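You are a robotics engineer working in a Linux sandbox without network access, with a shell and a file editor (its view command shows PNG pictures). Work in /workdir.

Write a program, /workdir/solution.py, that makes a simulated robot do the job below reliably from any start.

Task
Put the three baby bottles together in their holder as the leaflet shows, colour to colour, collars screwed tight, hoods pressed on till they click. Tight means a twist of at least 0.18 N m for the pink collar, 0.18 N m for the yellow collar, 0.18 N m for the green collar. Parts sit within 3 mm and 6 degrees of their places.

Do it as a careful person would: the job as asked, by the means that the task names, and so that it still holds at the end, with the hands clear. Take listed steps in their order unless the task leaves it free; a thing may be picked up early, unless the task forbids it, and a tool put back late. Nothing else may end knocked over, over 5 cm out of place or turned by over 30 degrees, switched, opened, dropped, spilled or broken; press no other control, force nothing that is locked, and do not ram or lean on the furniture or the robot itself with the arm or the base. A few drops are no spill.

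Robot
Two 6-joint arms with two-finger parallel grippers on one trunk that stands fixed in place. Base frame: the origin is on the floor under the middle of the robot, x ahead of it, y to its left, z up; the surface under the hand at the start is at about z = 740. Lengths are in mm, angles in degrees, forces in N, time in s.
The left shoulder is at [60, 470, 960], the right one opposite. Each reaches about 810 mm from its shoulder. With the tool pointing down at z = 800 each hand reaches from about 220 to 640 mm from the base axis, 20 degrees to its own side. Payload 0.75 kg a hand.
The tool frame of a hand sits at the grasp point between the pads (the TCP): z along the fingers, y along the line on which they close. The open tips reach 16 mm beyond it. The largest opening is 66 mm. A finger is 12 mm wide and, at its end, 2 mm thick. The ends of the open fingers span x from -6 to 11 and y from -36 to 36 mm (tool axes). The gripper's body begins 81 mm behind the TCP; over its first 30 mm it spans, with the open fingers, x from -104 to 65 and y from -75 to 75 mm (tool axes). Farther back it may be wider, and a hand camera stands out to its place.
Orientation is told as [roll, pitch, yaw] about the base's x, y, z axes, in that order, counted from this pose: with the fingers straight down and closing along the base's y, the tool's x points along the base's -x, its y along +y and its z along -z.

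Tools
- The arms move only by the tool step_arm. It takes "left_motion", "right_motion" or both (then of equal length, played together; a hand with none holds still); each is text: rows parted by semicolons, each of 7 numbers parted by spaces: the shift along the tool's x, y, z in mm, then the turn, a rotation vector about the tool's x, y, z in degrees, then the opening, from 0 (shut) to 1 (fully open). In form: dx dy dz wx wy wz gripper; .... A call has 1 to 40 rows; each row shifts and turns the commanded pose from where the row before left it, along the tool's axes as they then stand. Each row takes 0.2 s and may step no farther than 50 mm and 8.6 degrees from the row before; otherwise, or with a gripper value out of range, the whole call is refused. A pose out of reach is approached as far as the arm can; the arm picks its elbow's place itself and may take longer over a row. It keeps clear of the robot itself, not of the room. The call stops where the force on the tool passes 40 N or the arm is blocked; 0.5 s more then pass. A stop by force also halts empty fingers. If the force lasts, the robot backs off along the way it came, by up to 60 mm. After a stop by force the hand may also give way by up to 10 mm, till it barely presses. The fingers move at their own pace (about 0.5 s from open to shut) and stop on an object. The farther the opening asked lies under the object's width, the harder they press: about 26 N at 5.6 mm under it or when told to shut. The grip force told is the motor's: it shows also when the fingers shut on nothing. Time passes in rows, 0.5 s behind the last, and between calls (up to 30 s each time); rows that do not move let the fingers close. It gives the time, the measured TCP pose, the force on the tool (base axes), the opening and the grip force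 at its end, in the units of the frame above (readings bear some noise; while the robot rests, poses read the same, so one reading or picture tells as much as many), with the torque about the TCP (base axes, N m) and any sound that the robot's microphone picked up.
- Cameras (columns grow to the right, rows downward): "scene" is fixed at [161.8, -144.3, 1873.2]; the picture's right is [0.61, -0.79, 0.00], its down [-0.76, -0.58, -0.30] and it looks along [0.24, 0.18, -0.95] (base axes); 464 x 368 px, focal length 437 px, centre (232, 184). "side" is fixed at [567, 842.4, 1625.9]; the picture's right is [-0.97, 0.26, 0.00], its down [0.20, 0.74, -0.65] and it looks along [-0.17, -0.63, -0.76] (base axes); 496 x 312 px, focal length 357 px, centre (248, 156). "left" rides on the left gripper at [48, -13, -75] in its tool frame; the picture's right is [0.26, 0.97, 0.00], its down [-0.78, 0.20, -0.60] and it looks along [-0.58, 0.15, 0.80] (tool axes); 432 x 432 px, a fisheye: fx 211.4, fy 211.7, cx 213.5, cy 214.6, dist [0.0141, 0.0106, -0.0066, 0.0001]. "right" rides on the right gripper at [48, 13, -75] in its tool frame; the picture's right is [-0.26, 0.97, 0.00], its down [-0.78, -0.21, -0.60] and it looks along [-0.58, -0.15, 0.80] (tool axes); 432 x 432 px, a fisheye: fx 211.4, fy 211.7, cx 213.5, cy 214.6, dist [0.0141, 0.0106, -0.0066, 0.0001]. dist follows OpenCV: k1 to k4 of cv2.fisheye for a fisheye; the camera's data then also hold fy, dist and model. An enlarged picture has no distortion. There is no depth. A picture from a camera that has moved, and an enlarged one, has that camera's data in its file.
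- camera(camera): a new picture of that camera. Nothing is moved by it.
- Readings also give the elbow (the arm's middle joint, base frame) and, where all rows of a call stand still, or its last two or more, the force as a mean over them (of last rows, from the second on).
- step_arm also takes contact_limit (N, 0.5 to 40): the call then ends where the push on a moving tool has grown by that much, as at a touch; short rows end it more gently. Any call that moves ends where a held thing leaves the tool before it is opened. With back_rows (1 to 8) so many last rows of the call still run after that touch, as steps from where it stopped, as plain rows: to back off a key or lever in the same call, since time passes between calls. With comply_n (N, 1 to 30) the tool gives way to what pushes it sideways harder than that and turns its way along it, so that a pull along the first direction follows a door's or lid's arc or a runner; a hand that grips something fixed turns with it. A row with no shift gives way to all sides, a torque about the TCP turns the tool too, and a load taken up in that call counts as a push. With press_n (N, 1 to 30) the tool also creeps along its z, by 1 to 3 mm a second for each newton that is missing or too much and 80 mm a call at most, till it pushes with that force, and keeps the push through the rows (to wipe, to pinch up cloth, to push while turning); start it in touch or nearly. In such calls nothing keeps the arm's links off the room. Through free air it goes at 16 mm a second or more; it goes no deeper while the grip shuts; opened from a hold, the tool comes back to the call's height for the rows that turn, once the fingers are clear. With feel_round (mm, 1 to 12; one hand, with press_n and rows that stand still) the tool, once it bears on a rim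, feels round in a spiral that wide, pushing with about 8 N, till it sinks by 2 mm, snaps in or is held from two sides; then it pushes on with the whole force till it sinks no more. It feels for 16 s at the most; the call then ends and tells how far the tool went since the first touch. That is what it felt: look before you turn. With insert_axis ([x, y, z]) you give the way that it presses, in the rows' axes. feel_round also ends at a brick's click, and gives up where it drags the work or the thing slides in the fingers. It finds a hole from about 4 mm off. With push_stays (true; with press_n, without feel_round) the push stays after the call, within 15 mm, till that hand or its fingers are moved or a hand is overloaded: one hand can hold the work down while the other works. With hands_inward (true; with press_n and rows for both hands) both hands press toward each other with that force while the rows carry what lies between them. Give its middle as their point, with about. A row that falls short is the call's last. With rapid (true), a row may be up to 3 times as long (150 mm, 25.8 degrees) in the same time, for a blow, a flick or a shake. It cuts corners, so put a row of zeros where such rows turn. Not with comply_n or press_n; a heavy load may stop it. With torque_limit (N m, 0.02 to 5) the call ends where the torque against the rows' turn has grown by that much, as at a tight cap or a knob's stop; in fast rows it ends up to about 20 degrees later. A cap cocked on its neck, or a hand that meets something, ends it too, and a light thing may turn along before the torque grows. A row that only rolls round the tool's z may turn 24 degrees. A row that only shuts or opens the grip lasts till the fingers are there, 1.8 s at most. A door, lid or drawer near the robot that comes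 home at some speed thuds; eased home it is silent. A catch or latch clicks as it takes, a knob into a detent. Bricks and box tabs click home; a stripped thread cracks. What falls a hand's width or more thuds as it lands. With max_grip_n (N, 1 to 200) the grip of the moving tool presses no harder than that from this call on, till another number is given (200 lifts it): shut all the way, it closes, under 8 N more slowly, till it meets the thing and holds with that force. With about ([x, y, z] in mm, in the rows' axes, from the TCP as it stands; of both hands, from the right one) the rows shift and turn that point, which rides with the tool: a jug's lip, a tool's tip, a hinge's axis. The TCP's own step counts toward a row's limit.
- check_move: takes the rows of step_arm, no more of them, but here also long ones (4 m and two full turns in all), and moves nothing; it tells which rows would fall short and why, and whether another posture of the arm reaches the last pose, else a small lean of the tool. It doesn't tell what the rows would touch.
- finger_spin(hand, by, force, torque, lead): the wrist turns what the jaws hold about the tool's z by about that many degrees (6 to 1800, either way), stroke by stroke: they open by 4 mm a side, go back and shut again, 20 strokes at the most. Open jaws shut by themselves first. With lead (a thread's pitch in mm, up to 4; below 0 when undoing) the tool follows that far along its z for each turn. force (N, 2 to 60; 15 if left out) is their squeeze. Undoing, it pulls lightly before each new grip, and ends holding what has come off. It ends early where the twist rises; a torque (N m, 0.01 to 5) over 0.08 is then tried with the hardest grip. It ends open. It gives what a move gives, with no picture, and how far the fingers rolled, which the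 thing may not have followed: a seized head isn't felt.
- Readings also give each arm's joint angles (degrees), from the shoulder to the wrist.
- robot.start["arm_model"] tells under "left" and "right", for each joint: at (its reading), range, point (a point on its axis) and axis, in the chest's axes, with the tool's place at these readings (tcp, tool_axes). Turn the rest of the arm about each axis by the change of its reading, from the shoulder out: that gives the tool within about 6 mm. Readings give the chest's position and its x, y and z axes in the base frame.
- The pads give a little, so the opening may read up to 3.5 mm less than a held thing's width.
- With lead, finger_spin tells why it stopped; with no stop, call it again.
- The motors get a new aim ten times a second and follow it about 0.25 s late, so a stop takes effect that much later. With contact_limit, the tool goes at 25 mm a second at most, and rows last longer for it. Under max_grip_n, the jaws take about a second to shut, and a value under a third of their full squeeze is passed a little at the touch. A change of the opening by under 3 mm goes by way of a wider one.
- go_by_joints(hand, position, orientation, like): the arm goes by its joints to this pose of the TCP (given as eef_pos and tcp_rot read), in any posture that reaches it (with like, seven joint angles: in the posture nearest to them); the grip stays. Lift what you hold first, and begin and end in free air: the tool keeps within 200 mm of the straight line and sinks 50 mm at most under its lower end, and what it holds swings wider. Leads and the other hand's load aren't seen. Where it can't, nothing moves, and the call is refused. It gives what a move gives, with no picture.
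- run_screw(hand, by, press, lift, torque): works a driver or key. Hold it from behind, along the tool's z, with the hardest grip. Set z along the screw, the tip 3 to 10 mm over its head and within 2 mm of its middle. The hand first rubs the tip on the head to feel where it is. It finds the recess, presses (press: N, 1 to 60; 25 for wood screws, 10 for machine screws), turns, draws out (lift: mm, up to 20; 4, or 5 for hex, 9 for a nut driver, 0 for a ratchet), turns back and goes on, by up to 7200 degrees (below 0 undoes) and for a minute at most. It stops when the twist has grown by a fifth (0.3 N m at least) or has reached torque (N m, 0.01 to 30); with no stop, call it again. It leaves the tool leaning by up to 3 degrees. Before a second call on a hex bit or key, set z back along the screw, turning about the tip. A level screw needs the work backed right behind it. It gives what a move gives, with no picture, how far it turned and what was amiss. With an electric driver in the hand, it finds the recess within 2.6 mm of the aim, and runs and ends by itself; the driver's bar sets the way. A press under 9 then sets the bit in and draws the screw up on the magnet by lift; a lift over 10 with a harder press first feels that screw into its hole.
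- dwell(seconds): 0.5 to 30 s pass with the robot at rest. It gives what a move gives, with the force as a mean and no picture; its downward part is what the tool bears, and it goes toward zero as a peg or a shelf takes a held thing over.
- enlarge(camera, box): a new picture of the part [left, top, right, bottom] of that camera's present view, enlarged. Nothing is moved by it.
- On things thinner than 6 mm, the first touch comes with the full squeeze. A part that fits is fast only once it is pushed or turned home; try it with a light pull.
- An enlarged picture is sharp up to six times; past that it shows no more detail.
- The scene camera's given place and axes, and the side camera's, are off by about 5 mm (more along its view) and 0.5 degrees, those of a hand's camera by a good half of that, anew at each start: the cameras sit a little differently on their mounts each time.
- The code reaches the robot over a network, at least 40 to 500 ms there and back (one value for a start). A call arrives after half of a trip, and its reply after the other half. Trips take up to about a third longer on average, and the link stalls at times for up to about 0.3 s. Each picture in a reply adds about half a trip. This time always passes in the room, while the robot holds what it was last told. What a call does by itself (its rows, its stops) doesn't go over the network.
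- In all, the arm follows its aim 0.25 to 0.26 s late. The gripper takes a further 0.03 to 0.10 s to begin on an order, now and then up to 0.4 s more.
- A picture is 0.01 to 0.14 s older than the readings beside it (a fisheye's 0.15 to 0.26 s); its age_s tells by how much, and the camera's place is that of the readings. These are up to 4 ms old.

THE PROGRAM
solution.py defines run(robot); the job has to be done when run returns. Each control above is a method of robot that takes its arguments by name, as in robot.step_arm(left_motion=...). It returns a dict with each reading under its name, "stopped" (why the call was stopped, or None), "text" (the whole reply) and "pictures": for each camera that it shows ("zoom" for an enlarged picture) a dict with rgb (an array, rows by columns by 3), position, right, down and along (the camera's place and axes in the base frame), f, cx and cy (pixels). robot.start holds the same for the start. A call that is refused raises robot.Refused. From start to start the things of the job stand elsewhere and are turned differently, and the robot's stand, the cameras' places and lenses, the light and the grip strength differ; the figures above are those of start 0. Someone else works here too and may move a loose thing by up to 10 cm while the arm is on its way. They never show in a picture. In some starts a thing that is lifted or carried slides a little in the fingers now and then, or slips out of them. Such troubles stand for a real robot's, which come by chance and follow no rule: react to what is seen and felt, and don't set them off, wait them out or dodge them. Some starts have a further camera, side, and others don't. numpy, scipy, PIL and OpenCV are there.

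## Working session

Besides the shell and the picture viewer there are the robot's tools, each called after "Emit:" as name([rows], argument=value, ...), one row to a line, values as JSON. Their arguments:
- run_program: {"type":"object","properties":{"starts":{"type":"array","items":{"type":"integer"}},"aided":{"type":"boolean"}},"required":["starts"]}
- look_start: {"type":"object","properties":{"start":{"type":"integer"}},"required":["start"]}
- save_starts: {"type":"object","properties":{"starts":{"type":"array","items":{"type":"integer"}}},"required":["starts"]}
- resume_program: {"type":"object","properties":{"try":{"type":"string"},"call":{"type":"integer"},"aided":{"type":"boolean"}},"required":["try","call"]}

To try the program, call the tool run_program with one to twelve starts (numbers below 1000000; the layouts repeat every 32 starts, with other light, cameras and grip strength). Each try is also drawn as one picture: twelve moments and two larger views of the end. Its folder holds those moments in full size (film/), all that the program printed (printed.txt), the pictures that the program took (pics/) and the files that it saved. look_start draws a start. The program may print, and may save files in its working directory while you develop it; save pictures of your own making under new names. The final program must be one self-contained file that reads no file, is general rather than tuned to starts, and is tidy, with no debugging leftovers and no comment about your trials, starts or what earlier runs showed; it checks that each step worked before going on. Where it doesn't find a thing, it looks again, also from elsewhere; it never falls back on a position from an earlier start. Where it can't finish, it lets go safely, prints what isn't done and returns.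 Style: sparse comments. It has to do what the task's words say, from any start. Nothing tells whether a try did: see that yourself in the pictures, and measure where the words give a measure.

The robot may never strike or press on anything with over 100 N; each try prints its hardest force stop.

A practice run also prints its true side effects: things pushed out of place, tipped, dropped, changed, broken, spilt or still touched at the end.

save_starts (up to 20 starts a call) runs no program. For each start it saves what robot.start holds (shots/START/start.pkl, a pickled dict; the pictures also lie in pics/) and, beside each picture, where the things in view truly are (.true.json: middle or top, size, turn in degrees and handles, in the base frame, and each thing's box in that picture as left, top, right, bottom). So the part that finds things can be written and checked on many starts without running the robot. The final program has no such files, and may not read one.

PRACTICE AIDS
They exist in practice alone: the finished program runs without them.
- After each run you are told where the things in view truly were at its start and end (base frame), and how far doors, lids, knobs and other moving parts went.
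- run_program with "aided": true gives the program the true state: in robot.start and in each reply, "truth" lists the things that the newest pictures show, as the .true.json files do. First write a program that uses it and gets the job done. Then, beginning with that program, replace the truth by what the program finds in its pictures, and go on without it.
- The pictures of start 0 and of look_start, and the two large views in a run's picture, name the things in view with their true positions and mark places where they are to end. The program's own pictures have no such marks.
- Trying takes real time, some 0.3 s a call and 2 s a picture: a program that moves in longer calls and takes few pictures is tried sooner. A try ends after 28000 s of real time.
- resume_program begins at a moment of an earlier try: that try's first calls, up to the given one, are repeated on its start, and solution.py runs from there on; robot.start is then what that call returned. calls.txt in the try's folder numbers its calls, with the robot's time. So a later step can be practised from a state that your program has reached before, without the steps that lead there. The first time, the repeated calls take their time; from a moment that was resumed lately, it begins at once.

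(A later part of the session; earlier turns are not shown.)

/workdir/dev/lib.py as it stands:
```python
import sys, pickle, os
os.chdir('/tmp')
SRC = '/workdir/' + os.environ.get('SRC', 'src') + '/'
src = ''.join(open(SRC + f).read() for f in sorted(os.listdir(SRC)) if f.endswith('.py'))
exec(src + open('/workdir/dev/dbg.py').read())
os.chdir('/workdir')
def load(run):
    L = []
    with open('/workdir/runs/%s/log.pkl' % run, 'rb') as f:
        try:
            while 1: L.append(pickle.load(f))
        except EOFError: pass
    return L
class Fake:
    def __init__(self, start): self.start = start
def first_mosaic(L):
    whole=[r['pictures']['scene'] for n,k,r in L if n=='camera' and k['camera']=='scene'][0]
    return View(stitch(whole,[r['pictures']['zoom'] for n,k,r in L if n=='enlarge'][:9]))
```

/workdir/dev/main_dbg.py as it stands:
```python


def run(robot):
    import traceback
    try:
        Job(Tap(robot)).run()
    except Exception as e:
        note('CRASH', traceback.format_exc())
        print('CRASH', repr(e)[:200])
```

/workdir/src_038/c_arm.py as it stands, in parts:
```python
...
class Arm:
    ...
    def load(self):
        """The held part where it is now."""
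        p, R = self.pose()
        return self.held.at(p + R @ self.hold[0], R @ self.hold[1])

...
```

```bash
cd /workdir; cat src/c_arm.py; cat src/e_plan.py
```

```text
# ---------------------------------------------------------------- arms

UPPER_ARM, FOREARM, HAND, CRANK = 305.9, 300.0, 200.0, 11.31
JOINT_LO = np.array([-150, -95, 24, -100, 10, -168])
JOINT_HI = np.array([150, 70.5, 168, 100, 120, 168])
STIFFNESS = np.array([0.75, 4.63, 3.96, 1.36, 0.65, 0.18])  # N m per degree
ROW_STEP = np.array([4.5, 4.5, 5, 8, 7, 8])
OPEN = 66.0
TIP_X, TIP_Z = 3.2, 15.3
CAMERA_PLAY = np.array([0.35, 0.35, 0.35, 0.08, 0.08, 0.08])


class Trouble(Exception):
    """A step did not work."""


class Dropped(Trouble):
    """A part has left the fingers."""


class Changed(Exception):
    """Things aren't as a step was planned for."""


def finger_edges(width):
    """Outline rows of both fingertips in the tool frame."""
    rows = []
    for a, b, normal, count in (((7, 0, 15), (-0.7, 0, 15), (0, -1, 1), 6),
                                ((-2.3, 0, 12), (-10.1, 0, -25), (-1, -1, 0), 12),
                                ((8.6, 2.7, 12), (13.4, 12.8, -12), (1, 0, 1), 12)):
        points = np.linspace(a, b, count) + [0, width / 2, 0]
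        rows.append(np.c_[points, np.tile(np.r_[np.subtract(b, a), normal], (count, 1))])
    rows = np.vstack(rows)
    return np.vstack([rows, rows * np.tile([1, -1, 1], 3)])


# z, least x, greatest x and thickness along a finger
FINGER = np.array([(15.3, -1.7, 8, 1.5), (5, -3.8, 10, 6), (-8, -6.5, 12.7, 11.5), (-22, -9.5, 15.5, 17),
                   (-40, -13, 21, 25), (-55, -16, 32, 36), (-78, -16, 32, 36)])


def hand_points(width):
    """Points on the fingers, the gripper's body, its camera, its motor and the wrist, in the tool frame."""
    slices = np.vstack([FINGER, (FINGER[1:] + FINGER[:-1]) / 2])
    points = [(x, side * (width / 2 + t), z) for z, lo, hi, thick in slices
              for x in (lo, (lo + hi) / 2, hi) for t in (0, thick) for side in (1, -1)]
    points += itertools.product(range(-30, 31, 15), range(-75, 76, 15), (-81,))
    points += itertools.product((45, 55, 65), range(-30, 31, 12), (-70,))
    points += itertools.product(range(-104, -40, 15), range(-26, 27, 13), (-93,))
    points += itertools.product((-104, -35, 35, 65), (-30, 0, 30), (-112, -130))
    points += itertools.product((-40, 0, 40), (-40, 0, 40), (-160, -200))
    return np.array(points, float)


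class Arm:
    """One arm: its kinematics, its calibration against the cameras, and motion that allows for joint friction."""

    def __init__(self, robot, side, estimate):
        self.robot, self.side, self.estimate = robot, side, estimate
        self.sign = 1 if side == 'left' else -1
        self.shoulder = np.round(np.add(robot.start['arm_model'][side]['point'][1], robot.start['chest position']), -1)
        # joint offsets, sag, base shift and lean, camera shift and turn
        sigma = [1.2, 0.8, 0.8, 3, 2, 3.5] + [0.3, 0.3, 0.2] + [5, 5, 3, 0.3, 0.3] + [3, 3, 3, 0.25, 0.25, 0.25]
        self.index = estimate.add(0, sigma)
        self.grip, self.held, self.heard, self.knows_fingers = 1.0, None, '', False
        self.read(robot.start)
        self.planned = self.centre = self.command = self.q
        self.slack, self.push = np.zeros(6), None
        picture = View(robot.start['pictures'][side])
        self.mount = np.array([48, -12.5 * self.sign, -75]), self.forward(self.q)[1].T @ picture.R

    # kinematics as the motors read them

    def chain(self, q):
        """Joint axes, points on them, and the tool's pose."""
        base = rot_z(q[0])
        fore = base @ rot_y(q[1] + q[2])
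        wrist = fore @ rot_z(q[3]) @ rot_y(q[4])
        elbow = self.shoulder + UPPER_ARM * (base @ rot_y(q[1] + CRANK))[:, 2]
        centre = elbow + FOREARM * fore[:, 2]
        axes = np.array([UP, base[:, 1], base[:, 1], fore[:, 2], wrist[:, 1], wrist[:, 2]])
        points = np.array([self.shoulder, self.shoulder, elbow, centre, centre, centre])
        return axes, points, centre + HAND * wrist[:, 2], wrist @ rot_z(q[5])

    def forward(self, q):
        return self.chain(q)[2:]

    def inverse(self, p, R):
        w = p - HAND * R[..., 2] - self.shoulder
        reach, lean = norm(w), angle(unit(w), UP)
        bend = np.arccos(np.clip((reach ** 2 - UPPER_ARM ** 2 - FOREARM ** 2) / (2 * UPPER_ARM * FOREARM), -1, 1))
        upper = lean - np.degrees(np.arctan2(FOREARM * np.sin(bend), UPPER_ARM + FOREARM * np.cos(bend)))
        fore = upper + np.degrees(bend)
        M = np.swapaxes(rot_z(bearing(w)) @ rot_y(fore), -1, -2) @ R
        wrist = np.arctan2(M[..., 1, 2], M[..., 0, 2]), np.arccos(M[..., 2, 2]), np.arctan2(M[..., 2, 1], -M[..., 2, 0])
        return np.stack([bearing(w), upper - CRANK, fore - upper + CRANK, *np.degrees(wrist)], -1)

    # kinematics as they truly are

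    @staticmethod
    def loads(q):
        upper, fore, hand = np.sin(np.radians([q[..., 1] + CRANK, q[..., 1] + q[..., 2], q[..., 1] + q[..., 2] + q[..., 4]]))
        return np.stack([upper + 0.6 * fore + 0.2 * hand, fore + 0.3 * hand, hand], -1)

    def joint_error(self, q, k):
        error = np.zeros_like(q) + k[:6]
        error[..., [1, 2, 4]] += k[6:9] * self.loads(q)
        return error

    def pose_at(self, q, k=None):
        k = self.estimate.x[self.index] if k is None else k
        p, R = self.forward(q + self.joint_error(q, k))
        lean = turn([k[12], k[13], 0])
        return self.shoulder + k[9:12] + lean @ (p - self.shoulder), lean @ R

    def pose(self):
        return self.pose_at(self.q)

    def joints_for(self, p, R):
        k = self.estimate.x[self.index]
        lean = turn([k[12], k[13], 0])
        q = self.inverse(self.shoulder + (p - self.shoulder - k[9:12]) @ lean, lean.T @ R)
        return q - self.joint_error(q, k)

    def margin(self, p, R):
        """Degrees left to the nearest joint limit; below zero where the pose is out of reach."""
        q = self.joints_for(p, R)
        return np.minimum(q - JOINT_LO, JOINT_HI - q).min(-1)

    def camera(self, k):
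        """The camera's pose, and how it shifts and turns with each calibration entry."""
        p, R = self.pose_at(self.q, k)
        eye = p + R @ (self.mount[0] + k[14:17])
        axes, points, _, _ = self.chain(self.q + self.joint_error(self.q, k))
        joints = np.c_[np.radians(np.cross(axes, eye - points)), axes]
        level, none = np.eye(3)[:2], np.zeros((3, 3))
        ways = np.vstack([joints, joints[[1, 2, 4]] * self.loads(self.q)[:, None], np.c_[np.eye(3), none],
                          np.c_[np.radians(np.cross(level, eye - self.shoulder)), level],
                          np.c_[R.T, none], np.c_[none, R.T]])
        return eye, R @ turn(k[17:20]) @ self.mount[1], ways.T

    def doubt(self):
        """Degrees by which the camera's direction is uncertain."""
        ways = self.camera(self.estimate.x[self.index])[2][3:]
        return np.sqrt(np.trace(ways @ self.estimate.P[np.ix_(self.index, self.index)] @ ways.T))

    def levers(self, q, point):
        """Millimetres that a point of the tool moves per radian of each joint."""
        axes, points, p, R = self.chain(q + self.joint_error(q, self.estimate.x[self.index]))
        return np.cross(axes, p + R @ point - points)

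    def cover(self, view):
        """Mark the pixels that this hand's own fingers hide."""
        p, R = self.pose()
        for side, pair in itertools.product((1, -1), zip(FINGER, FINGER[1:])):
            corners = [(x, side * (self.width / 2 + t), z)
                       for z, lo, hi, thick in pair for x in (lo, hi) for t in (0, thick)]
            hull = cv2.convexHull(np.round(view.project(p + np.array(corners) @ R.T)).astype(np.int32))
            cv2.fillConvexPoly(view.blind, hull, 1)
        view.blind[int(view.c[1] + 0.8 * view.f[1]):] = 1
        view.blind = cv2.dilate(view.blind, np.ones((5, 5), np.uint8))

    def load(self):
        """The held part where it is now."""
        p, R = self.pose()
        return self.held.at(p + R @ self.hold[0], R @ self.hold[1])

    def set_hold(self, solid):
        p, R = self.pose()
        self.hold = R.T @ (solid.p - p), R.T @ solid.R

    # motion

    def read(self, reply):
        R = Rotation.from_euler('xyz', reply[self.side + '_tcp_rot'], degrees=True).as_matrix() @ DOWN
        self.q = self.inverse(np.array(reply[self.side + '_eef_pos']), R)
        self.width = reply[self.side + '_width']
        self.force = np.array(reply.get(self.side + '_mean force', reply[self.side + '_contact_force']))
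        self.torque = np.array(reply[self.side + '_torque'])  #DBG
        self.heard += str(reply.get('heard', ''))
        return reply

    def aim(self, q, slack, push=0.0):
        """The command under which the joints rest at q and push down; slack is the way each last moved."""
        reach = UPPER_ARM * np.sin(np.radians(q[1] + CRANK)) + FOREARM * np.sin(np.radians(q[1] + q[2]))
        sag = np.array([0, 0.21 - 0.00275 * reach, -0.47, 0, 0, 0])
        friction = np.array([0.08, 0.05 + 0.0017 * reach, 0.35, 0.1, 0.19, 0.1])
        bend = -self.levers(q, UP * 12)[:, 2] * push / 1000 / STIFFNESS if push else 0
        return q + sag + slack * friction + bend

    def send(self, rows, **options):
        text = ';'.join(' '.join('%.3f' % v for v in row) for row in rows)
        stopped = self.read(self.robot.step_arm(**{self.side + '_motion': text}, **options))['stopped']
        if stopped:
            self.planned, self.push = self.q, None
        # the joints wander round a centre, so after a short move only part of a miss is lasting
        lasting = 0.55 + 0.4 * ramp(np.abs(self.planned - self.centre), 0.5, 6) if self.push is None else 1.0
        self.centre = self.planned + lasting * (self.q - self.planned)
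        if self.held and self.grip == 0 and self.width < 0.6 * 2 * GRIPS[self.held.kind].radius:
            part, self.held = self.held, None
            part.state = 'lost'
            raise Dropped('the %s slipped out of the fingers' % part)
        return stopped

    def follow(self, path, push=None, rest=0, eased_to=-0.3, **options):
        """Run along joint positions, one a row, in free air or pushing down (N); gives the reason of a stop."""
        if self.push is None:
            self.planned, self.command = self.centre, self.aim(self.centre, self.slack)
        rows, pushes = [], np.zeros(len(path)) + (0 if push is None else push)
        self.push = None if push is None else pushes[-1]
        for q, force in zip(path, pushes):
            self.slack = np.where(np.abs(q - self.planned) > 0.02, np.sign(q - self.planned), self.slack)
            if force or np.ndim(push):
                self.slack[1:3] = 1 if force else eased_to
            p, R = self.forward(self.command)
            self.planned, self.command = q, self.aim(q, self.slack, force)
            p1, R1 = self.forward(self.command)
            parts = int(max(norm(p1 - p) / 49, norm(turn_of(R.T @ R1)) / 8.5)) + 1
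            part = turn_of(R.T @ R1) / parts
            rows += [[*((R @ turn(part * i)).T @ (p1 - p) / parts), *part, self.grip] for i in range(parts)]
        rows += [[0, 0, 0, 0, 0, 0, self.grip]] * rest
        for i in range(0, len(rows), 40):
            stopped = self.send(rows[i:i + 40], **options)
            if stopped:
                return stopped
        return None

    def move(self, path, **options):
        stopped = self.follow(path, **options)
        if stopped:
            raise Trouble('the %s arm was stopped: %s' % (self.side, stopped))

    def press(self, force, rows=4, at=None):
        """Push straight down from where the tool is, or from the joint positions at."""
        self.planned = self.q if at is None else at
        return self.follow([self.planned] * rows, np.linspace(self.push or 0, force, rows + 1)[1:], rest=3)

    def ease_off(self, slack=-0.3):
        """Take the push away; with more slack left, the tool would rather sink than rise."""
        if self.push is not None:
            self.planned = self.q
            self.follow([self.q] * 4, np.linspace(self.push, 0, 5)[1:], eased_to=slack)

    def line(self, p, R, pace=25.0, start=None):
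        """Joint positions along a straight line of the true tool."""
        p0, R0 = start or self.pose()
        swing = turn_of(R @ R0.T)
        s = eased(int(1.4 * max(norm(p - p0) / pace, norm(swing) / 7)) + 1)
        return list(self.joints_for(p0 + s * (p - p0), turn(s * swing) @ R0))

    def shifted(self, offset, pace=25.0):
        p, R = self.pose()
        return self.line(p + offset, R, pace)

    @staticmethod
    def swing(q0, q1):
        return list(q0 + eased(int(1.4 * np.max(np.abs(q1 - q0) / ROW_STEP)) + 1) * (q1 - q0))

    def settle(self, p, R, point, within):
        """Creep until a point of the tool is where the pose puts it; small steps are left to the freer joints."""
        misses = 0
        for attempt in range(5):
            p1, R1 = self.pose_at(self.centre)
            off, askew = p + R @ point - p1 - R1 @ point, norm(turn_of(R @ R1.T))
            misses = misses + 1 if attempt and norm(off) > 6 else 0
            if misses > (attempt < 4):
                raise Trouble('the %s hand is blocked' % self.side)
            if attempt == 4 or (norm(off * [1, 1, 0.6]) < within and askew < 1.5):
                note('settled', attempt, off, round(askew, 1))  #DBG
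                return
            if norm(off) > 3 or askew >= 1.5:
                self.move(self.line(p, R, 6))
                continue
            J = np.radians(self.levers(self.q, point))
            spread = J * np.array([1, 1, 0, 2, 4, 0])[:, None]
            step = spread @ np.linalg.solve(J.T @ spread + np.eye(3), off)
            self.move([self.centre + step * (np.abs(step) * norm(J) > 0.25)])

    def clicked(self):
        return 'snap' in self.heard or 'click' in self.heard

        self.grip = float(np.clip(opening / OPEN, 0, 1))
        self.planned = self.centre if self.push is None else self.planned
        self.send([[0, 0, 0, 0, 0, 0, self.grip]])


# ---------------------------------------------------------------- planning

TILTS = np.array([0, 6, 12, 18, 24, 30, 36, 41, 46, 51, 56, 62, 75, 90, 105, 120, 135, 150, 180,
                  -25, -37, -45, -53, -62, -75, -90, -105, -120, -135, -150])
HEADINGS = np.arange(0, 360, 12)
IMPOSSIBLE = 60.0
Move = namedtuple('Move', 'cost arm tilt spot')


def tool(tilt, way):
    """The tool's turn with the fingers leaning by tilt toward the heading way, the camera behind them."""
    return rot_z(way) @ rot_y(-np.asarray(tilt, float)) @ DOWN


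def pad(kind):
    """The point of the tool that goes to a part's grip."""
    return np.array([TIP_X, 0, TIP_Z - GRIPS[kind].depth])


def tilt_in_hand(arm):
    """Which of the tilts brings the held part nearest to upright."""
    return np.argmax(tool(TILTS, 0)[:, 2] @ arm.hold[1][:, 2])


def toe(kind, tilt):
    """How much higher a leaning hand grips, so that its fingertips' corners stay off a teat's flange."""
    return 4 * abs(np.sin(np.radians(tilt))) * (kind == 'teat')


def opening(kind):
    return min(OPEN, 2 * GRIPS[kind].radius + 18)


def grip_point(solid):
    return solid.p + solid.axis * GRIPS[solid.kind].height


def fingertip(tilt, over_foot):
    """The point of the fingertips' edge on a collar's axis; for its low top that is near their lower corner."""
    x = np.interp(tilt, [0, 6, 24], [1.5, TIP_X, 6.5 if over_foot > 17 else TIP_X])
    return np.multiply.outer(x, [1, 0, 0]) + UP * TIP_Z


def round_collar(collar, over_foot, tilt, way):
    """The pose in which the fingertips reach down to that far over a collar's or hood's foot."""
    tip, R = fingertip(tilt, over_foot), tool(tilt, way)
    height = over_foot + (TIP_X + 5 - tip[..., :1]) * np.sin(np.radians(tilt))[..., None]
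    return collar.p + UP * height - (R @ tip[..., None])[..., 0], R


def tipped(solid, ring):
    """The ways in which a part stands when its bottle is cocked in the ring."""
    pivot = ring.p + UP * 20
    return [solid.at(pivot + UP * 3 + T @ (solid.p - pivot), T) for T in turn(9 * heading(np.arange(0, 360, 45)))]


def strain(arm, p, R):
    """How awkward poses are for the arm."""
    q = arm.joints_for(p, R)
    margin = np.minimum(q - JOINT_LO, JOINT_HI - q).min(-1)
    from_trunk = norm((p - HAND * R[..., 2])[..., :2])
    return (100 * (margin < 1) + 3 * ramp(margin, 14, 1) ** 2 + (q[..., 3] / 50) ** 2 + 0.6 * (q[..., 5] / 120) ** 2
            + 1.5 * ramp(q[..., 2], 65, 30) + (angle(R[..., 2], -UP) / 24) ** 2 + 8 * ramp(from_trunk, 260, 225))


def grasps(arm, solid, ground, lift):
    """Tool turns for holding solid, by tilt and heading, and their costs; the hand must be free to rise by lift."""
    frame = solid.R
    if solid.lean > 20:
        frame = rot_z(bearing(solid.axis)) @ rot_y(solid.lean)
    R = frame @ tool(TILTS[:, None], HEADINGS)
    p = grip_point(solid) - R @ pad(solid.kind)
    cost = np.maximum(strain(arm, p, R), strain(arm, p + UP * lift, R)) + 1.5 * (TILTS[:, None] < 0)
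    cost += 100 * ((np.abs(R[..., 2, 1]) > 0.45) | (angle(R[..., 2], -UP) > 65)) + 30 * R[..., 2, 1] ** 2
    for failed in solid.shunned:
        cost += 15 * ramp(np.sum(R * failed, (-1, -2)), 2.8, 3)
    fit_for = cost < IMPOSSIBLE
    cost[fit_for] += ground.cost(p[fit_for, None] + hand_points(opening(solid.kind)) @ np.swapaxes(R[fit_for], -1, -2))
    return R, cost


def approach_height(solid):
    """How far over its grasp the hand stands clear of a part."""
    return max(solid.skin(3)[:, 2].max() + 18, TABLE + 60) - grip_point(solid)[2] + GRIPS[solid.kind].depth


def seated(part, stack):
    """The part as it is to sit on the stack."""
    return Solid(part.kind, part.colour, np.r_[centre_of(stack), TABLE + SEATS[part.kind].height])


def centre_of(stack):
    return np.mean([part.p[:2] for part in stack[{1: 0, 2: 1, 3: 1, 4: 1, 5: 4}[len(stack)]:]], 0)


def column(world, part):
    """The part and all that is under it."""
    return [other for other in world.standing() if norm(other.p[:2] - part.p[:2]) < 15]


class Planner:
    """Chooses arms and tilts; a part keeps its tilt in the hand, so taking and putting it share one."""

    def __init__(self, world):
        self.world, self.known = world, {}

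    def by_tilt(self, solid, lift, ground):
        return np.array([grasps(arm, solid, ground, lift)[1].min(1) for arm in self.world.arms])

    def taking(self, part):
        if part not in self.known:
            self.known[part] = self.by_tilt(part, 15, self.world.ground(column(self.world, part)))
        return self.known[part]

    def putting(self, part, stack):
        key = part.kind, stack[0]
            cost = self.by_tilt(seated(part, stack), SEATS[part.kind].clear + 6, self.world.ground(stack))
            # a teat turns a little in the fingers, so the next smaller tilt should reach too
            cost[:, 1:] += 2 * (cost[:, :-1] > IMPOSSIBLE) * (part.kind == 'teat')
            # a hand that leans far sees a collar's way over the neck too poorly
            self.known[key] = cost + 100 * (TILTS < 0) + 8 * ramp(TILTS, 20, 40) * (part.kind == 'collar')

    def best(self, cost, spot=None):
        side, tilt = np.unravel_index(cost.argmin(), cost.shape)
        return Move(cost[side, tilt], self.world.arms[side], tilt, spot)

    def direct(self, part, stack):
        return self.best(self.taking(part) + self.putting(part, stack))

    def spots(self, part, askew=False):
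        """Poses at free places on the table, with the costs of holding the part there; a fallen part may lie again."""
        ground, fallen = self.world.ground([part], self.world.finished()), part.lean > 20 or askew
        room = (part.shape.span if fallen else part.shape.radius) + 22
        free = widened(np.maximum(ground.tight, ground.clutter), room) < TABLE + 1
        places = AREA[::10, ::10][free[::10, ::10] & (AREA[::10, ::10, 0] > 270)]
        far = np.max([norm(places - arm.shoulder) for arm in self.world.arms], 0)
        poses = resting_poses(part.kind, (0,) + FALLEN_LEANS[part.kind][:int(fallen)] + (15, 30, 45) * askew, 40)
        for place, (R, z) in itertools.product(places[np.argsort(far)[:20:1 + askew]], poses):
            solid = resting(part, place + UP * (TABLE + z), R)
            unsteady = 8 * (part.kind == 'vent' and solid.lean < 60) + 0.3 * min(solid.lean, 50) * askew
            yield solid, self.by_tilt(solid, 15, ground) + unsteady

    def aside(self, part):
        """The move that brings a part to a free place."""
        moves = [self.best(self.taking(part) + cost, solid) for solid, cost in self.spots(part)]
        return min(moves, key=lambda move: move.cost, default=Move(np.inf, None, None, None))

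    def shut_in_later(self):
        """The loose parts that will be hard to get at once the bottles stand in the holder, and those in their way."""
        loose = self.world.having('loose')
        for part in loose:
            earlier = [other for other in loose if ORDER.index(other.kind) < ORDER.index(part.kind)]
            if part.kind != 'bottle' and min(norm(part.p - stack[0].p) for stack in self.world.stacks) < 260:
                later = self.by_tilt(part, 15, self.world.ground(earlier + [part], self.world.finished())).min()
                if later > 20:
                    yield from self.in_the_way(part)
                if later > self.taking(part).min() + 10:
                    yield part

    def in_the_way(self, part):
        """The loose parts without which this one would be much easier to get at."""
        for other in self.world.having('loose'):
            if self.taking(part).min() > 20 and other is not part and norm(other.p - part.p) < 200:
                if self.by_tilt(part, 15, self.world.ground([part, other])).min() < self.taking(part).min() - 15:
                    yield other

    def next_move(self, part, stack):
        """The move onto the stack, or first to a place on the table from where that goes better in one or two more."""
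        move, putting = self.direct(part, stack), self.putting(part, stack)
        detour = (6 if part.lean > 20 else 2.5) + 15 * max(part.stopovers - 1, 0)
        least = min(move.cost, 100)
        spots = list(self.spots(part)) if least > self.taking(part).min() + putting.min() + detour else []
        if spots:
            costs = np.array([cost for _, cost in spots])
            onward = (costs + putting).min((1, 2)) + detour
            onward = np.minimum(onward, ((costs[:, None] + costs).min((2, 3)) + onward).min(1) + detour)
            for (solid, cost), rest in zip(spots, onward):
                first = self.best(self.taking(part) + cost, solid)
                if first.cost + rest < least:
                    move, least = first, first.cost + rest
        return move


def leaning(arm, p, R, angles):
    """The tool's turns with its fingers swung outward by these angles, which lengthens the arm's reach."""
    return turn(np.outer(angles, heading(bearing(p - arm.shoulder) - 90))) @ R


def raised(arm, p, R, z):
    """The pose lifted to the height z, and leaning outward as far as the arm's reach then needs."""
    p = np.r_[p[:2], max(z, p[2])]
    turns = leaning(arm, p, R, [0, 4, 8, 12, 17, 22, 28, 35, 45, -10, -20])
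    return p, turns[np.argmax(np.minimum(arm.margin(p, turns), 4))]


def route(arm, p, R, ground):
    """Joint positions that lead up, over all that stands in between, and down to a pose."""
    start = arm.pose()
    points = hand_points(arm.width)
    if arm.held:
        points = np.vstack([points, (arm.load().skin(25) - start[0]) @ start[1]])
    for z in np.arange(min(start[0][2], p[2]), 1100, 15):
        first, last = raised(arm, *start, z), raised(arm, p, R, z)
        across = arm.swing(arm.joints_for(*first), arm.joints_for(*last))
        X = np.array([at + points @ turned.T for at, turned in map(arm.pose_at, across)])
        if ground.depth(ground.wide, X).max() < -12 and X[..., 2].min() > TABLE + 75:
            break
    up = arm.line(*first) if norm(first[0] - start[0]) > 1 else []
    down = arm.line(p, R, start=last) if norm(last[0] - p) > 1 else []
    return up + across + down
```

```bash
cd /workdir; sed -n 1,140p src/d_world.py
```

```text
# ---------------------------------------------------------------- what stands where

# Ways in which a part may have moved between the pads: along the tool's x and z, and round its y.
SLIDES = ((0, 0, 0), (4, 0, 0), (-4, 0, 0), (0, 6, 0), (0, -6, 0), (0, 0, 10), (0, 0, -10), (0, 0, 20), (0, 0, -20))


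class Part(Solid):
    """A solid whose place is part of the estimate; it is lost, loose, held or fitted."""

    def __init__(self, estimate, kind, colour=None):
        self.estimate, self.index = estimate, estimate.add(0, [1, 1, 1])
        super().__init__(kind, colour, np.zeros(3))
        self.state, self.examined, self.votes = 'lost', False, np.zeros(3)
        self.missed, self.stopovers, self.to_turn = 0, 0, 0.0

    @property
    def p(self):
        return self.estimate.x[self.index]

    @p.setter
    def p(self, value):
        self.estimate.x[self.index] = value

    def put(self, solid, sigma, state='loose'):
        self.R, self.state = solid.R, state
        self.estimate.reset(self.index, solid.p, sigma)

    def __str__(self):
        return ' '.join(filter(None, (self.colour, self.kind)))


class FixedCamera:
    def __init__(self, picture, estimate):
        view = View(picture)
        self.p, self.R = view.p, view.R
        self.index = estimate.add(0, [6, 6, 9, 0.5, 0.5, 0.5])

    def camera(self, k):
        return self.p + k[:3], turn(k[3:]) @ self.R, np.eye(6)

    def doubt(self):
        return 0.5


def cell_of(X):
    return tuple(np.clip((X[..., k] - AREA[0, 0, k]) / CELL + 0.5, 0, AREA.shape[k] - 1).astype(int) for k in (0, 1))


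def widened(height, radius):
    return cv2.dilate(height, (disc(radius) > 0).astype(np.uint8))


def bare_table(view):
    """1 where the picture shows wood, and a little for the sheen that merges into it without an edge."""
    rgb = cv2.blur(view.rgb, (3, 3))
    wood, grey = likeness(rgb, 'wood'), rgb.mean(2)
    regions, count = ndimage.label(cv2.morphologyEx(grey, cv2.MORPH_GRADIENT, np.ones((3, 3))) < 0.1 * (grey + 0.1))
    share = np.r_[0, ndimage.mean(wood, regions, np.arange(1, count + 1))]
    return np.maximum(wood, 0.45 * (share > 0.2)[regions]).astype(np.float32)


class Clutter:
    """Unknown things on the table: the columns in front of which most pictures show no bare wood."""
    LEVELS = np.array([5, 16, 35, 55, 70, 100, 150, 220, 330])

    def __init__(self):
        self.points = AREA[::2, ::2] + UP * (TABLE + self.LEVELS[:-1, None, None, None])
        self.covered, self.seen = np.zeros((2, *self.points.shape[:3]), np.float32)

    def add(self, view, known, plate):
        bare = bare_table(view)
        free = ((view.blind == 0) & ~silhouette(view, known + plate, 2)).astype(np.float32)
        for k, points in enumerate(self.points):
            uv = view.project(points)
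            weight = sample(free, uv) * view.sees(uv) * ramp(view.pixel_size(points), 3.5, 1.5)
            self.covered[k] += weight * (1 - sample(bare, uv))
            self.seen[k] += weight
        for solid in known + plate:
            if solid.p[2] < TABLE + 5:
                self.covered[:, norm((self.points[0] - solid.middle)[..., :2]) < solid.shape.radius + 8] = 0

    def height(self):
        filled = [cv2.morphologyEx(cv2.medianBlur(level.astype(np.uint8), 3), cv2.MORPH_CLOSE, np.ones((7, 7), np.uint8))
                  for level in self.covered > 0.75 * self.seen + 0.05]
        count = np.cumprod(filled, 0).sum(0)
        height = (TABLE + self.LEVELS[count] * (count > 0)).astype(np.float32)
        return cv2.resize(height, AREA.shape[1::-1], interpolation=cv2.INTER_NEAREST)


class Ground:
    """Heights of all that stands on the table, for a hand that comes from above."""

    def __init__(self, solids, clutter):
        height = np.full(AREA.shape[:2], TABLE, np.float32)
        for solid in solids:
            X = solid.skin()
            np.maximum.at(height, cell_of(X), X[:, 2])
        self.tight, self.near, self.wide = (widened(height, radius) for radius in (2.5, 8, 22))
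        self.clutter, self.near_clutter = clutter, widened(clutter, 12)

    @staticmethod
    def depth(height, X):
        """How far the lowest of each set of points lies under the heights."""
        return (height[cell_of(X)] - X[..., 2]).max(-1)

    def cost(self, X):
        tight, near, wide, clutter, near_clutter = (
            self.depth(height, X) for height in (self.tight, self.near, self.wide, self.clutter, self.near_clutter))
        buried = np.maximum(self.clutter[cell_of(X)] - X[..., 2], 0).mean(-1)
        return (100 * ramp(tight, -1.5, 2) + 4 * ramp(near, -2, 6) + ramp(wide, -2, 15)
                + 24 * ramp(clutter, 0, 70) + 22 * ramp(buried, 0, 10) + 6 * ramp(near_clutter, 0, 60))


class World:
    def __init__(self, robot):
        self.robot, self.estimate, self.clutter, self.refuted = robot, Filter(), Clutter(), []
        self.arms = [Arm(robot, side, self.estimate) for side in ('left', 'right')]
        self.scene = FixedCamera(robot.start['pictures']['scene'], self.estimate)
        self.stacks = [[Part(self.estimate, 'ring', colour)] for colour in COLOURS]
        self.parts = [stack[0] for stack in self.stacks]
        self.parts += [Part(self.estimate, kind, colour if kind in ('collar', 'hood') else None)
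                       for kind in ORDER for colour in COLOURS]

    def having(self, *states):
        return [part for part in self.parts if part.state in states]

    def standing(self):
        return self.having('loose', 'fitted')

    def lose(self, part):
        part.state = 'lost'
        self.refuted.append(part.at(part.p))

    def plate(self):
        """The holder's base, as discs along its length and at its corners."""
        rings = [stack[0].p * [1, 1, 0] + UP * TABLE for stack in self.stacks if stack[0].state == 'fitted']
        if not rings:
            return []
```

```bash
cd /workdir; ls runs | tail -30; sed -n 1,75p src/a_geo.py
```

```text
035_start195
035_start198
035_start201
035_start203
036_start230
036_start238
036_start239
036_start240
036_start242
036_start243
036_start244
036_start245
036_start247
036_start248
036_start250
036_start251
037_start242
037_start274
038_start229
038_start231
038_start232
038_start236
038_start246
038_start270
038_start274
038_start276
038_start277
038_start278
038_start306
038_start338
"""Assemble three baby bottles in their holder: bottles, vent tubes, teats, collars, hoods."""
import itertools
from collections import Counter, namedtuple
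from contextlib import suppress

import cv2
import numpy as np
from scipy import ndimage
from scipy.linalg import block_diag
from scipy.spatial.transform import Rotation

TABLE = 740.0
UP = np.array([0.0, 0.0, 1.0])
DOWN = np.diag([-1.0, 1.0, -1.0])
COLOURS = ('pink', 'yellow', 'green')
ORDER = ('bottle', 'vent', 'teat', 'collar', 'hood')

# Where a part is gripped: height over its foot, radius there, and how far the fingertips reach past that point.
Grip = namedtuple('Grip', 'height radius depth')
GRIPS = {'bottle': Grip(97, 20, 7), 'vent': Grip(60, 19.4, 3.5), 'teat': Grip(10.5, 13.6, 4),
         'collar': Grip(10.5, 27, 6), 'hood': Grip(18, 26.5, 9)}
# Where it goes: its foot over the table, how far above that it enters and is clear, and the push that seats it.
Seat = namedtuple('Seat', 'height entry clear push')
SEATS = {'bottle': Seat(12, 26, 26, 5), 'vent': Seat(60, 14, 56, 4), 'teat': Seat(124, 5, 8, 3),
         'collar': Seat(111, 15.5, 51, 6), 'hood': Seat(122.5, 7.5, 40, 17)}


# ---------------------------------------------------------------- geometry

def unit(v):
    return v / (np.linalg.norm(v, axis=-1, keepdims=True) + 1e-12)


def norm(v):
    return np.linalg.norm(v, axis=-1)


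def ramp(x, lo, hi):
    return np.clip((x - lo) / (hi - lo), 0, 1)


def turn(v):
    """Rotation matrix of a rotation vector in degrees."""
    return Rotation.from_rotvec(np.radians(v).reshape(-1, 3)).as_matrix().reshape(*np.shape(v), 3)


def turn_of(R):
    return np.degrees(Rotation.from_matrix(R).as_rotvec())


def rot_y(a):
    return turn(np.multiply.outer(a, [0.0, 1.0, 0.0]))


def rot_z(a):
    return turn(np.multiply.outer(a, UP))


def angle(a, b):
    return np.degrees(np.arccos(np.clip(np.sum(a * b, -1), -1, 1)))


def align(a, b):
    """The shortest rotation that takes direction a to direction b."""
    axis = np.cross(a, b)
    if norm(axis) < 1e-6:
        axis = np.cross(a, [0.6, 0.8, 0.0])
    return turn(unit(axis) * angle(a, b))


def heading(a):
    a = np.radians(a)
    return np.stack([np.cos(a), np.sin(a), 0 * a], -1)
```

```bash
cd /workdir; sed -n 75,190p src/a_geo.py | grep -n -i -A3 "collar" | head -30; ls runs/038_start306; for d in runs/038_start*; do grep -E "STROKE|collar grip" $d/trace.txt | awk -v d=$d '/STROKE/{s=$0} /collar grip/{print d, s, "|", $0}' ; done | grep -E "tilt (30|36)" | sed -E 's/runs\/038_//' | cut -c1-220 | grep "span 70" | head -40
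```

```text
68:    'collar': Shape([(22, 0), (26.8, 0), (27, 14.5), (25, 17.5), (23, 17.5), (23, 23.5), (21.8, 24.8),
69-                     (14.6, 24.8), (14.6, 22.5), (22, 22.5)]),
70-    'hood': Shape([(0, 0), (26.5, 0), (26.5, 28), (24.3, 38.6), (19.2, 45.3), (13.9, 47.4), (8, 48.7), (0, 49)]),
71-}
calls.txt
film
film.png
log.pkl
pics
printed.txt
solution.py
trace.txt
v0012_scene.jpg
v0014_right.jpg
v0016_right.jpg
v0018_right.jpg
v0021_left.jpg
v0023_left.jpg
v0025_left.jpg
v0027_left.jpg
v0029_left.jpg
v0032_left.jpg
v0038_left.jpg
v0040_left.jpg
v0049_left.jpg
v0051_left.jpg
v0054_left.jpg
v0058_left.jpg
v0060_left.jpg
v0067_left.jpg
v0069_left.jpg
v0072_left.jpg
v0076_left.jpg
v0078_left.jpg
v0085_left.jpg
v0087_left.jpg
v0090_left.jpg
v0094_left.jpg
v0096_left.jpg
v0103_left.jpg
v0105_left.jpg
v0108_left.jpg
v0112_left.jpg
v0114_left.jpg
v0121_left.jpg
v0123_left.jpg
v0126_left.jpg
v0130_left.jpg
v0132_left.jpg
v0138_left.jpg
v0146_left.jpg
v0150_right.jpg
v0154_right.jpg
v0158_right.jpg
v0168_left.jpg
v0172_left.jpg
v0176_left.jpg
v0178_left.jpg
v0184_left.jpg
v0186_left.jpg
v0190_left.jpg
v0194_left.jpg
v0196_left.jpg
v0202_left.jpg
v0205_right.jpg
v0209_right.jpg
v0213_right.jpg
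v0223_left.jpg
v0227_left.jpg
v0233_left.jpg
v0235_left.jpg
v0241_left.jpg
v0243_left.jpg
v0247_left.jpg
v0251_left.jpg
v0253_left.jpg
v0260_left.jpg
v0267_left.jpg
v0269_left.jpg
v0273_left.jpg
v0284_left.jpg
v0292_left.jpg
v0301_left.jpg
v0309_left.jpg
v0316_left.jpg
v0329_left.jpg
v0332_right.jpg
v0336_right.jpg
v0340_right.jpg
v0350_left.jpg
v0354_left.jpg
v0359_left.jpg
v0361_left.jpg
v0367_left.jpg
v0372_left.jpg
v0377_left.jpg
v0382_left.jpg
v0387_left.jpg
v0391_left.jpg
v0398_left.jpg
v0400_left.jpg
v0404_left.jpg
v0414_left.jpg
v0422_left.jpg
v0437_left.jpg
v0440_right.jpg
v0444_right.jpg
v0448_right.jpg
v0458_left.jpg
v0462_left.jpg
v0466_left.jpg
v0469_left.jpg
v0477_left.jpg
v0479_left.jpg
v0483_left.jpg
v0492_left.jpg
v0503_left.jpg
v0512_left.jpg
v0516_left.jpg
v0523_left.jpg
v0527_left.jpg
v0537_left.jpg
v0546_left.jpg
v0557_left.jpg
v0565_left.jpg
v0569_left.jpg
v0576_left.jpg
v0583_left.jpg
v0590_left.jpg
v0598_left.jpg
v0602_left.jpg
v0609_left.jpg
v0613_left.jpg
v0623_left.jpg
v0631_left.jpg
v0641_left.jpg
v0652_left.jpg
v0662_left.jpg
v0673_left.jpg
v0682_left.jpg
v0691_left.jpg
v0699_left.jpg
v0703_left.jpg
v0719_left.jpg
v0731_left.jpg
v0745_left.jpg
v0761_left.jpg
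v0764_right.jpg
v0768_right.jpg
v0772_right.jpg
v0782_left.jpg
v0786_left.jpg
v0790_left.jpg
v0792_left.jpg
v0796_left.jpg
v0800_left.jpg
v0806_left.jpg
v0808_left.jpg
v0812_left.jpg
v0816_left.jpg
v0818_left.jpg
v0825_left.jpg
v0827_left.jpg
v0831_left.jpg
v0836_left.jpg
v0838_left.jpg
v0844_left.jpg
start232 [294] STROKE green collar [506.   -0.1 845.1] right tilt 30 way -276 span 70 | [299] collar grip 44.8 [-0.5 -1.  -0.4] tea(506 -1 864 y-85 t0) tub(506 -2 800 y-89 t0) bot(506 -1 752 y62 t0) col(506 -1 845 y-86 t
start246 [508] STROKE green collar [564.6  16.8 845. ] left tilt 36 way -6 span 70 | [515] collar grip 44.4 [ 0.9 -2.2  3.5] tea(570 21 864 y54 t2) tub(569 22 800 y62 t2) bot(569 24 752 y-51 t2) col(570 22 845 y167 t2)
start278 [415] STROKE green collar [571.2  26.8 845. ] left tilt 36 way -6 span 70 | [419] collar grip 44.2 [-0.  -1.1  2.6] tub(567 25 800 y61 t0) bot(567 25 752 y-44 t0) tea(567 24 864 y122 t0) col(568 25 846 y-167 t0)
start278 [425] STROKE green collar [570.6  26.7 845. ] left tilt 36 way -6 span 70 | [429] collar grip 44.8 [ 0.6 -0.5 -1.4] tub(568 25 800 y63 t0) bot(568 25 752 y-42 t0) tea(568 25 864 y124 t0) col(568 25 845 y164 t0)
```

```bash
cd /workdir; for d in runs/038_start* ; do grep -E "STROKE|collar grip" $d/trace.txt | awk -v d=$d '/STROKE/{s=$0} /collar grip/{print d, s, "|", $0}' ; done | grep -E "tilt (24|30|36)" | sed -E 's/runs\/038_//' | awk '{ if ($0 ~ /collar grip 4[0-9]/) print }' | sed -E 's/tea\(.*col\(/col(/' | cut -c1-170 | head -50
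```

```text
start229 [467] STROKE green collar [513.   47.1 845. ] left tilt 24 way -6 span 70 | [471] collar grip 44.7 [0.5 0.6 0.8] tub(523 50 800 y51 t0) col(522 51 845 y-45 t0)
start232 [294] STROKE green collar [506.   -0.1 845.1] right tilt 30 way -276 span 70 | [299] collar grip 44.8 [-0.5 -1.  -0.4] col(506 -1 845 y-86 t0)
start246 [508] STROKE green collar [564.6  16.8 845. ] left tilt 36 way -6 span 70 | [515] collar grip 44.4 [ 0.9 -2.2  3.5] col(570 22 845 y167 t2)
start274 [328] STROKE yellow collar [589.7 141.  845. ] left tilt 24 way 0 span 70 | [333] collar grip 45.3 [-0.3 -0.4  0.9] hol(591 138 740 y-83 t0) bot(590 138 752 y52 
start274 [664] STROKE green collar [599.2  54.5 845. ] left tilt 36 way -6 span 66 | [668] collar grip 44.2 [-0.6 -0.1  1.1] col(599 51 845 y-174 t0)
start278 [415] STROKE green collar [571.2  26.8 845. ] left tilt 36 way -6 span 70 | [419] collar grip 44.2 [-0.  -1.1  2.6] tub(567 25 800 y61 t0) bot(567 25 752 y-44 t0
start278 [425] STROKE green collar [570.6  26.7 845. ] left tilt 36 way -6 span 70 | [429] collar grip 44.8 [ 0.6 -0.5 -1.4] tub(568 25 800 y63 t0) bot(568 25 752 y-42 t0
start306 [314] STROKE yellow collar [586.7 133.5 845. ] left tilt 24 way 0 span 70 | [317] collar grip 44.0 [-0.7 -0.8 -0.2] hol(592 137 740 y-83 t0) bot(591 137 752 y69 
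start306 [680] STROKE green collar [597.9  47.  845.4] left tilt 36 way -6 span 66 | [684] collar grip 44.0 [-1.4  0.4 -0.3] tub(600 51 800 y-75 t1) col(600 51 846 y-141 
start306 [697] STROKE green collar [597.8  46.6 845.2] left tilt 36 way -6 span 66 | [707] collar grip 44.0 [ 0.5 -1.   4.9] tub(601 50 802 y-66 t0) col(601 50 847 y-169 
start306 [717] STROKE green collar [597.7  46.2 845. ] left tilt 36 way -6 span 66 | [724] collar grip 45.1 [-0.2  0.   0.1] tub(600 50 800 y-92 t1) col(601 50 845 y120 t
start306 [729] STROKE green collar [597.3  45.4 845. ] left tilt 36 way -6 span 66 | [735] collar grip 45.1 [ 0.6  0.3 -0.5] tub(601 51 800 y-90 t0) col(601 51 845 y123 t
start306 [743] STROKE green collar [597.4  46.  845. ] left tilt 36 way -6 span 66 | [750] collar grip 43.6 [-0.3 -1.1  4.5] tub(601 49 800 y-83 t2) col(602 48 845 y129 t
start338 [314] STROKE yellow collar [590.5 144.  845. ] left tilt 24 way 0 span 70 | [318] collar grip 45.4 [ 0.4  0.  -0.2] hol(591 138 740 y-83 t0) bot(590 138 752 y51 
start338 [685] STROKE green collar [601.   56.9 845. ] left tilt 36 way -6 span 66 | [690] collar grip 45.0 [ 0.1  0.6 -0.5] tub(599 52 800 y-80 t0) col(599 52 845 y-165 
```

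```bash
cd /workdir; grep -E "^\[(69[5-9]|7[0-6][0-9])\]" runs/038_start306/trace.txt | sed -E 's/(tea|tub|bot|hol)\([^)]*\) ?//g' | cut -c1-200; echo; grep -E "^\[(50[5-9]|5[12][0-9])\]" runs/038_start246/trace.txt | sed -E 's/(tea|tub|bot|hol)\([^)]*\) ?//g' | cut -c1-200
```

```text
[695] collar grip 0.0 [-0.4 -1.8  7.7] 
[695] TROUBLE the grip on the green collar is wrong
[697] STROKE green collar [597.8  46.6 845.2] left tilt 36 way -6 span 66
[699] seen 0.12 True yr:86 gr:87  b:90  b:83  b:70  t:73  t:84 pc:97 yc:87 gc:90
[699] confirm 0.90 0.11 [0.  0.1 0.2] 0
[703] seen 0.12 True pr:72 yr:91 gr:90  b:89  b:78  b:83  t:50  t:70 pc:85 yc:85 gc:83
[703] confirm 0.84 0.83 [ 0.   0.  -0.1] 0
[706] settled 3 [-0.  -0.4 -0.9] 0.2
[707] collar grip 44.0 [ 0.5 -1.   4.9] col(601 50 847 y-169 t0)
[708] pressed 10.0 [ 6.3 -6.  14.9] 44.0
[709] pressed 20.0 [-3.5  5.2 22.2] 44.0
[710] pressed 24.648 [ 2.  -0.7 27.4] 44.0
[711]   >> step_arm stopped in row 18 (left hand): the torque grew by the amount asked; the commanded pose is now the measured one
[711] twist 26 turned 43 F [ 5.5 -3.6  2. ] T [15. 28. -5.] [-1.   0.9 -2.8] stopped in row 18 (left hand): the torque grew by the amount
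[712] pressed 10.0 [-4.5  3.9  7.2] 44.0
[713] pressed 20.0 [ 6.7 -4.2 19.3] 44.0
[714] pressed 26.96 [ 5.1 -2.9 27.2] 44.0
[715] twist 10 turned 25 F [-9.5  6.1 24.8] T [ -4. -40.  22.] [0.2 3.4 0.5] None
[717] STROKE green collar [597.7  46.2 845. ] left tilt 36 way -6 span 66
[719] seen 0.12 True pr:80 yr:88 gr:86  b:88  b:81  b:92  t:55  t:79 pc:76 yc:85 gc:84
[719] confirm 0.84 0.85 [-0.1 -0.   0.1] 0
[723] settled 4 [ 0.3  0.4 -0.4] 0.4
[724] collar grip 45.1 [-0.2  0.   0.1] col(601 50 845 y120 t1)
[725] pressed 10.0 [ 5.2 -5.2 14.1] 45.1
[726] pressed 20.0 [-3.5  4.1 21.6] 45.1
[727] pressed 26.752000000000002 [ 5.  -4.3 31.1] 45.1
[728]   >> step_arm stopped in row 3 (left hand): the force on the tool passed its limit at 40 N (the readings are from after the stop); the commanded pose is now the measured one
[728] twist 26 turned 0 F [-9.7  9.1 -0.8] T [-19.  -2.  -9.] [-0.  -0.2  2.4] stopped in row 3 (left hand): the force on the tool passed i
[729] STROKE green collar [597.3  45.4 845. ] left tilt 36 way -6 span 66
[731] seen 0.12 True pr:85 yr:93 gr:85  b:90  b:81  b:91  t:61  t:76 pc:82 yc:85 gc:87
[731] confirm 0.87 0.87 [-0.2  0.   0.3] 0
[734] settled 3 [-0.2 -0.2 -0.5] 0.3
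[735] collar grip 45.1 [ 0.6  0.3 -0.5] col(601 51 845 y123 t0)
[736] pressed 10.0 [-2.2  2.6 13.4] 44.9
[737] pressed 20.0 [-0.   0.5 22.3] 44.9
[738] pressed 24.936 [ 13.2 -12.4  31.4] 44.9
[739]   >> step_arm stopped in row 4 (left hand): the torque grew by the amount asked; the commanded pose is now the measured one
[739] twist 26 turned 5 F [ 2.7 -3.5 -0.4] T [-9.  3. -3.] [ 1.1 -0.9  0. ] stopped in row 4 (left hand): the torque grew by the amount 
[740] pressed 10.0 [-5.5  6.2 10. ] 44.9
[741] pressed 20.0 [-0.8  2.6 18.8] 44.9
[742]   >> step_arm stopped in row 6 (left hand): the force on the tool passed its limit at 40 N (the readings are from after the stop); the commanded pose is now the measured one
[743] STROKE green collar [597.4  46.  845. ] left tilt 36 way -6 span 66
[745] seen 0.11 True pr:80 yr:90 gr:84  b:89  b:80  b:88  t:61  t:72 pc:90 yc:83 gc:88
[745] confirm 0.88 0.89 [ 0.  -0.  -0.1] 0
[749] settled 4 [ 0.4  0.4 -1.5] 0.5
[750] collar grip 43.6 [-0.3 -1.1  4.5] col(602 48 845 y129 t2)
[751] pressed 10.0 [-2.4  1.9 14.8] 43.6
[752] pressed 19.784 [ 4.5 -4.  24.8] 43.6
[753] pressed 21.536 [ 2.4 -1.3 25.5] 43.6
[754]   >> step_arm stopped in row 16 (left hand): the torque grew by the amount asked; the commanded pose is now the measured one
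[754] twist 26 turned 36 F [ 2.2 -1.7  0.7] T [11. 24. -2.] [ 0.7  0.1 -0. ] stopped in row 16 (left hand): the torque grew by the amount
[755] pressed 10.0 [ 1.6 -0.6 11.8] 43.6
[756] pressed 20.0 [ 0.2  0.7 23. ] 43.6
[757] pressed 23.168 [ 0.9  0.4 26.6] 43.6
[758]   >> step_arm stopped in row 3 (left hand): the torque grew by the amount asked; the commanded pose is now the measured one
[758] twist 12 turned 4 F [ 8.6 -6.5  2.9] T [ 8. 24.  0.] [-1.1  1.9  0. ] stopped in row 3 (left hand): the torque grew by the amount 
[761] seen 0.11 True yr:87 gr:97  b:93  b:94  t:71  t:98 yc:90 gc:87
[761] inspect green collar 0.88 [ 0.5 -0.2 -0.8] 1.0 0.88 col(600 51 845 y92 t0)
[761] TAKE yellow hood [ 409.  -216.9  740. ] 0 right tilt 0 way 36 cost 0.0
[764] seen 0.13 True yh:100 gr:91  b:65 gc:74
[764] confirm 1.00 1.00 [-0.1 -0.   0.3] 0
[768] seen 0.13 True yh:97 gr:96  b:4
[768] confirm 0.98 0.98 [ 0. -0. -0.] 0
[768] settled 0 [ 0.1 -0.1 -0.6] 0.2
[769] grip 50.6 [-0.6 -0.2 -0.8] hoo(414 -212 740 y174 t0)

[506] twist 4 turned 30 F [ 4.5 -5.3 16.8] T [-9.  7.  3.] [-0.6  1.3 -0.1] None
[508] STROKE green collar [564.6  16.8 845. ] left tilt 36 way -6 span 70
[510] seen 0.06 True pr:93 yr:92 gr:89  b:93  b:73  b:94  v:82  t:64  t:82  t:66 pc:96 gc:88 yh:76 gh:98
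[510] confirm 0.89 0.68 [ 0.9 -0.1 -0.8] 0
[514] settled 4 [-0.2  1.1 -0.4] 0.2
[515] collar grip 44.4 [ 0.9 -2.2  3.5] col(570 22 845 y167 t2)
[516] pressed 10.0 [ 2.4 -2.7 17.1] 44.0
[517] pressed 18.688000000000002 [ 7.4 -8.8 26.8] 44.0
[518]   >> step_arm stopped in row 9 (left hand): the torque grew by the amount asked; the commanded pose is now the measured one
[518] twist 28 turned 20 F [ 1.6 -1.8  0.1] T [ 2. 15.  4.] [-0.9  0.3  0.7] stopped in row 9 (left hand): the torque grew by the amount 
[519] pressed 10.0 [ 4.8 -5.  12.1] 44.0
[520] pressed 20.0 [ 2.8 -2.8 22.7] 44.0
[521] pressed 24.240000000000002 [ 5.1 -4.8 28. ] 44.0
[522]   >> step_arm stopped in row 4 (left hand): the torque grew by the amount asked; the commanded pose is now the measured one
[522] twist 20 turned 5 F [-4.3  3.8  0.2] T [-21.  -5.   0.] [ 0.6 -0.3 -0.3] stopped in row 4 (left hand): the torque grew by the amount 
[525] seen 0.06 True yr:83 gr:96  b:93  b:86  v:62  t:91  t:89 gc:84 yh:74 gh:100
[525] inspect green collar 0.85 [ 0.2  0.3 -0.3] 0.5 0.84 col(569 26 845 y138 t0)
[525] TAKE yellow collar [428.5 -88.8 739.9] 0 right tilt 0 way 48 cost 0.1
[529] seen 0.08 True pr:65 yr:78 gr:86  b:73  b:69  b:77  v:93 pc:100 yc:77 gc:89 ph:95 yh:97 gh:95
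[529] confirm 0.77 0.74 [-0.1 -0.2  0.6] 0
```

```bash
cd /workdir; cat dev/build.sh; cat dev/turns.py | head -40; python3 - <<'E'
import pickle
L=pickle.load(open('runs/038_start306/log.pkl','rb'))
print(type(L),len(L))
for i in (704,705,706,707):
    e=L[i]
    print(i, type(e), [ (str(x)[:300]) for x in (e if isinstance(e,(list,tuple)) else e.items())][:2])
E
```

```text
#!/bin/bash
# build.sh [experiment file]
cd /workdir
cat src/*.py dev/dbg.py ${1:-dev/main_dbg.py} > solution.py; python3 -m py_compile solution.py
# total true turn of each collar against its bottle (mod 360), from first stroke to the end; worst true tilts
exec(open('/workdir/dev/lib.py').read())
import re
for run in sys.argv[1:]:
    L=load(run); first={}; last={}
    for l in open('runs/%s/trace.txt'%run):
        m=re.match(r'\[(\d+)\] +STROKE (\w+) collar',l)
        if m: first.setdefault(m[2],int(m[1])); last[m[2]]=int(m[1])
    def rel(i,c,step):
        y={}
        while len(y)<2 and 0<=i<len(L):
            for t in L[i][2].get('truth') or []:
                if t['name'].startswith(c) and ('collar' in t['name'] or 'feeding' in t['name']): y.setdefault('collar' in t['name'],t['yaw'])
            i+=step
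        return y[False]-y[True]
    out=[]
    for c in first:
        end=[int(re.match(r'\[(\d+)\]',l)[1]) for l in open('runs/%s/trace.txt'%run) if 'inspect %s collar'%c in l][-1]
        tilt=max(t['tilt'] for i in range(first[c],end) for t in L[i][2].get('truth') or [] if t['name'].startswith(c) and 'feeding' in t['name'])
        ht=max([t['tilt'] for i in range(first[c],end) for t in L[i][2].get('truth') or [] if 'holder' in t['name']]+[0])
        out.append('%s %d tilt %d/%d'%(c[0],(rel(end,c,-1)-rel(first[c],c,-1))%360+360,tilt,ht))
    print(run,' | '.join(out))
<class 'tuple'> 3Traceback (most recent call last):
  File "<stdin>", line 5, in <module>
IndexError: tuple index out of range
```

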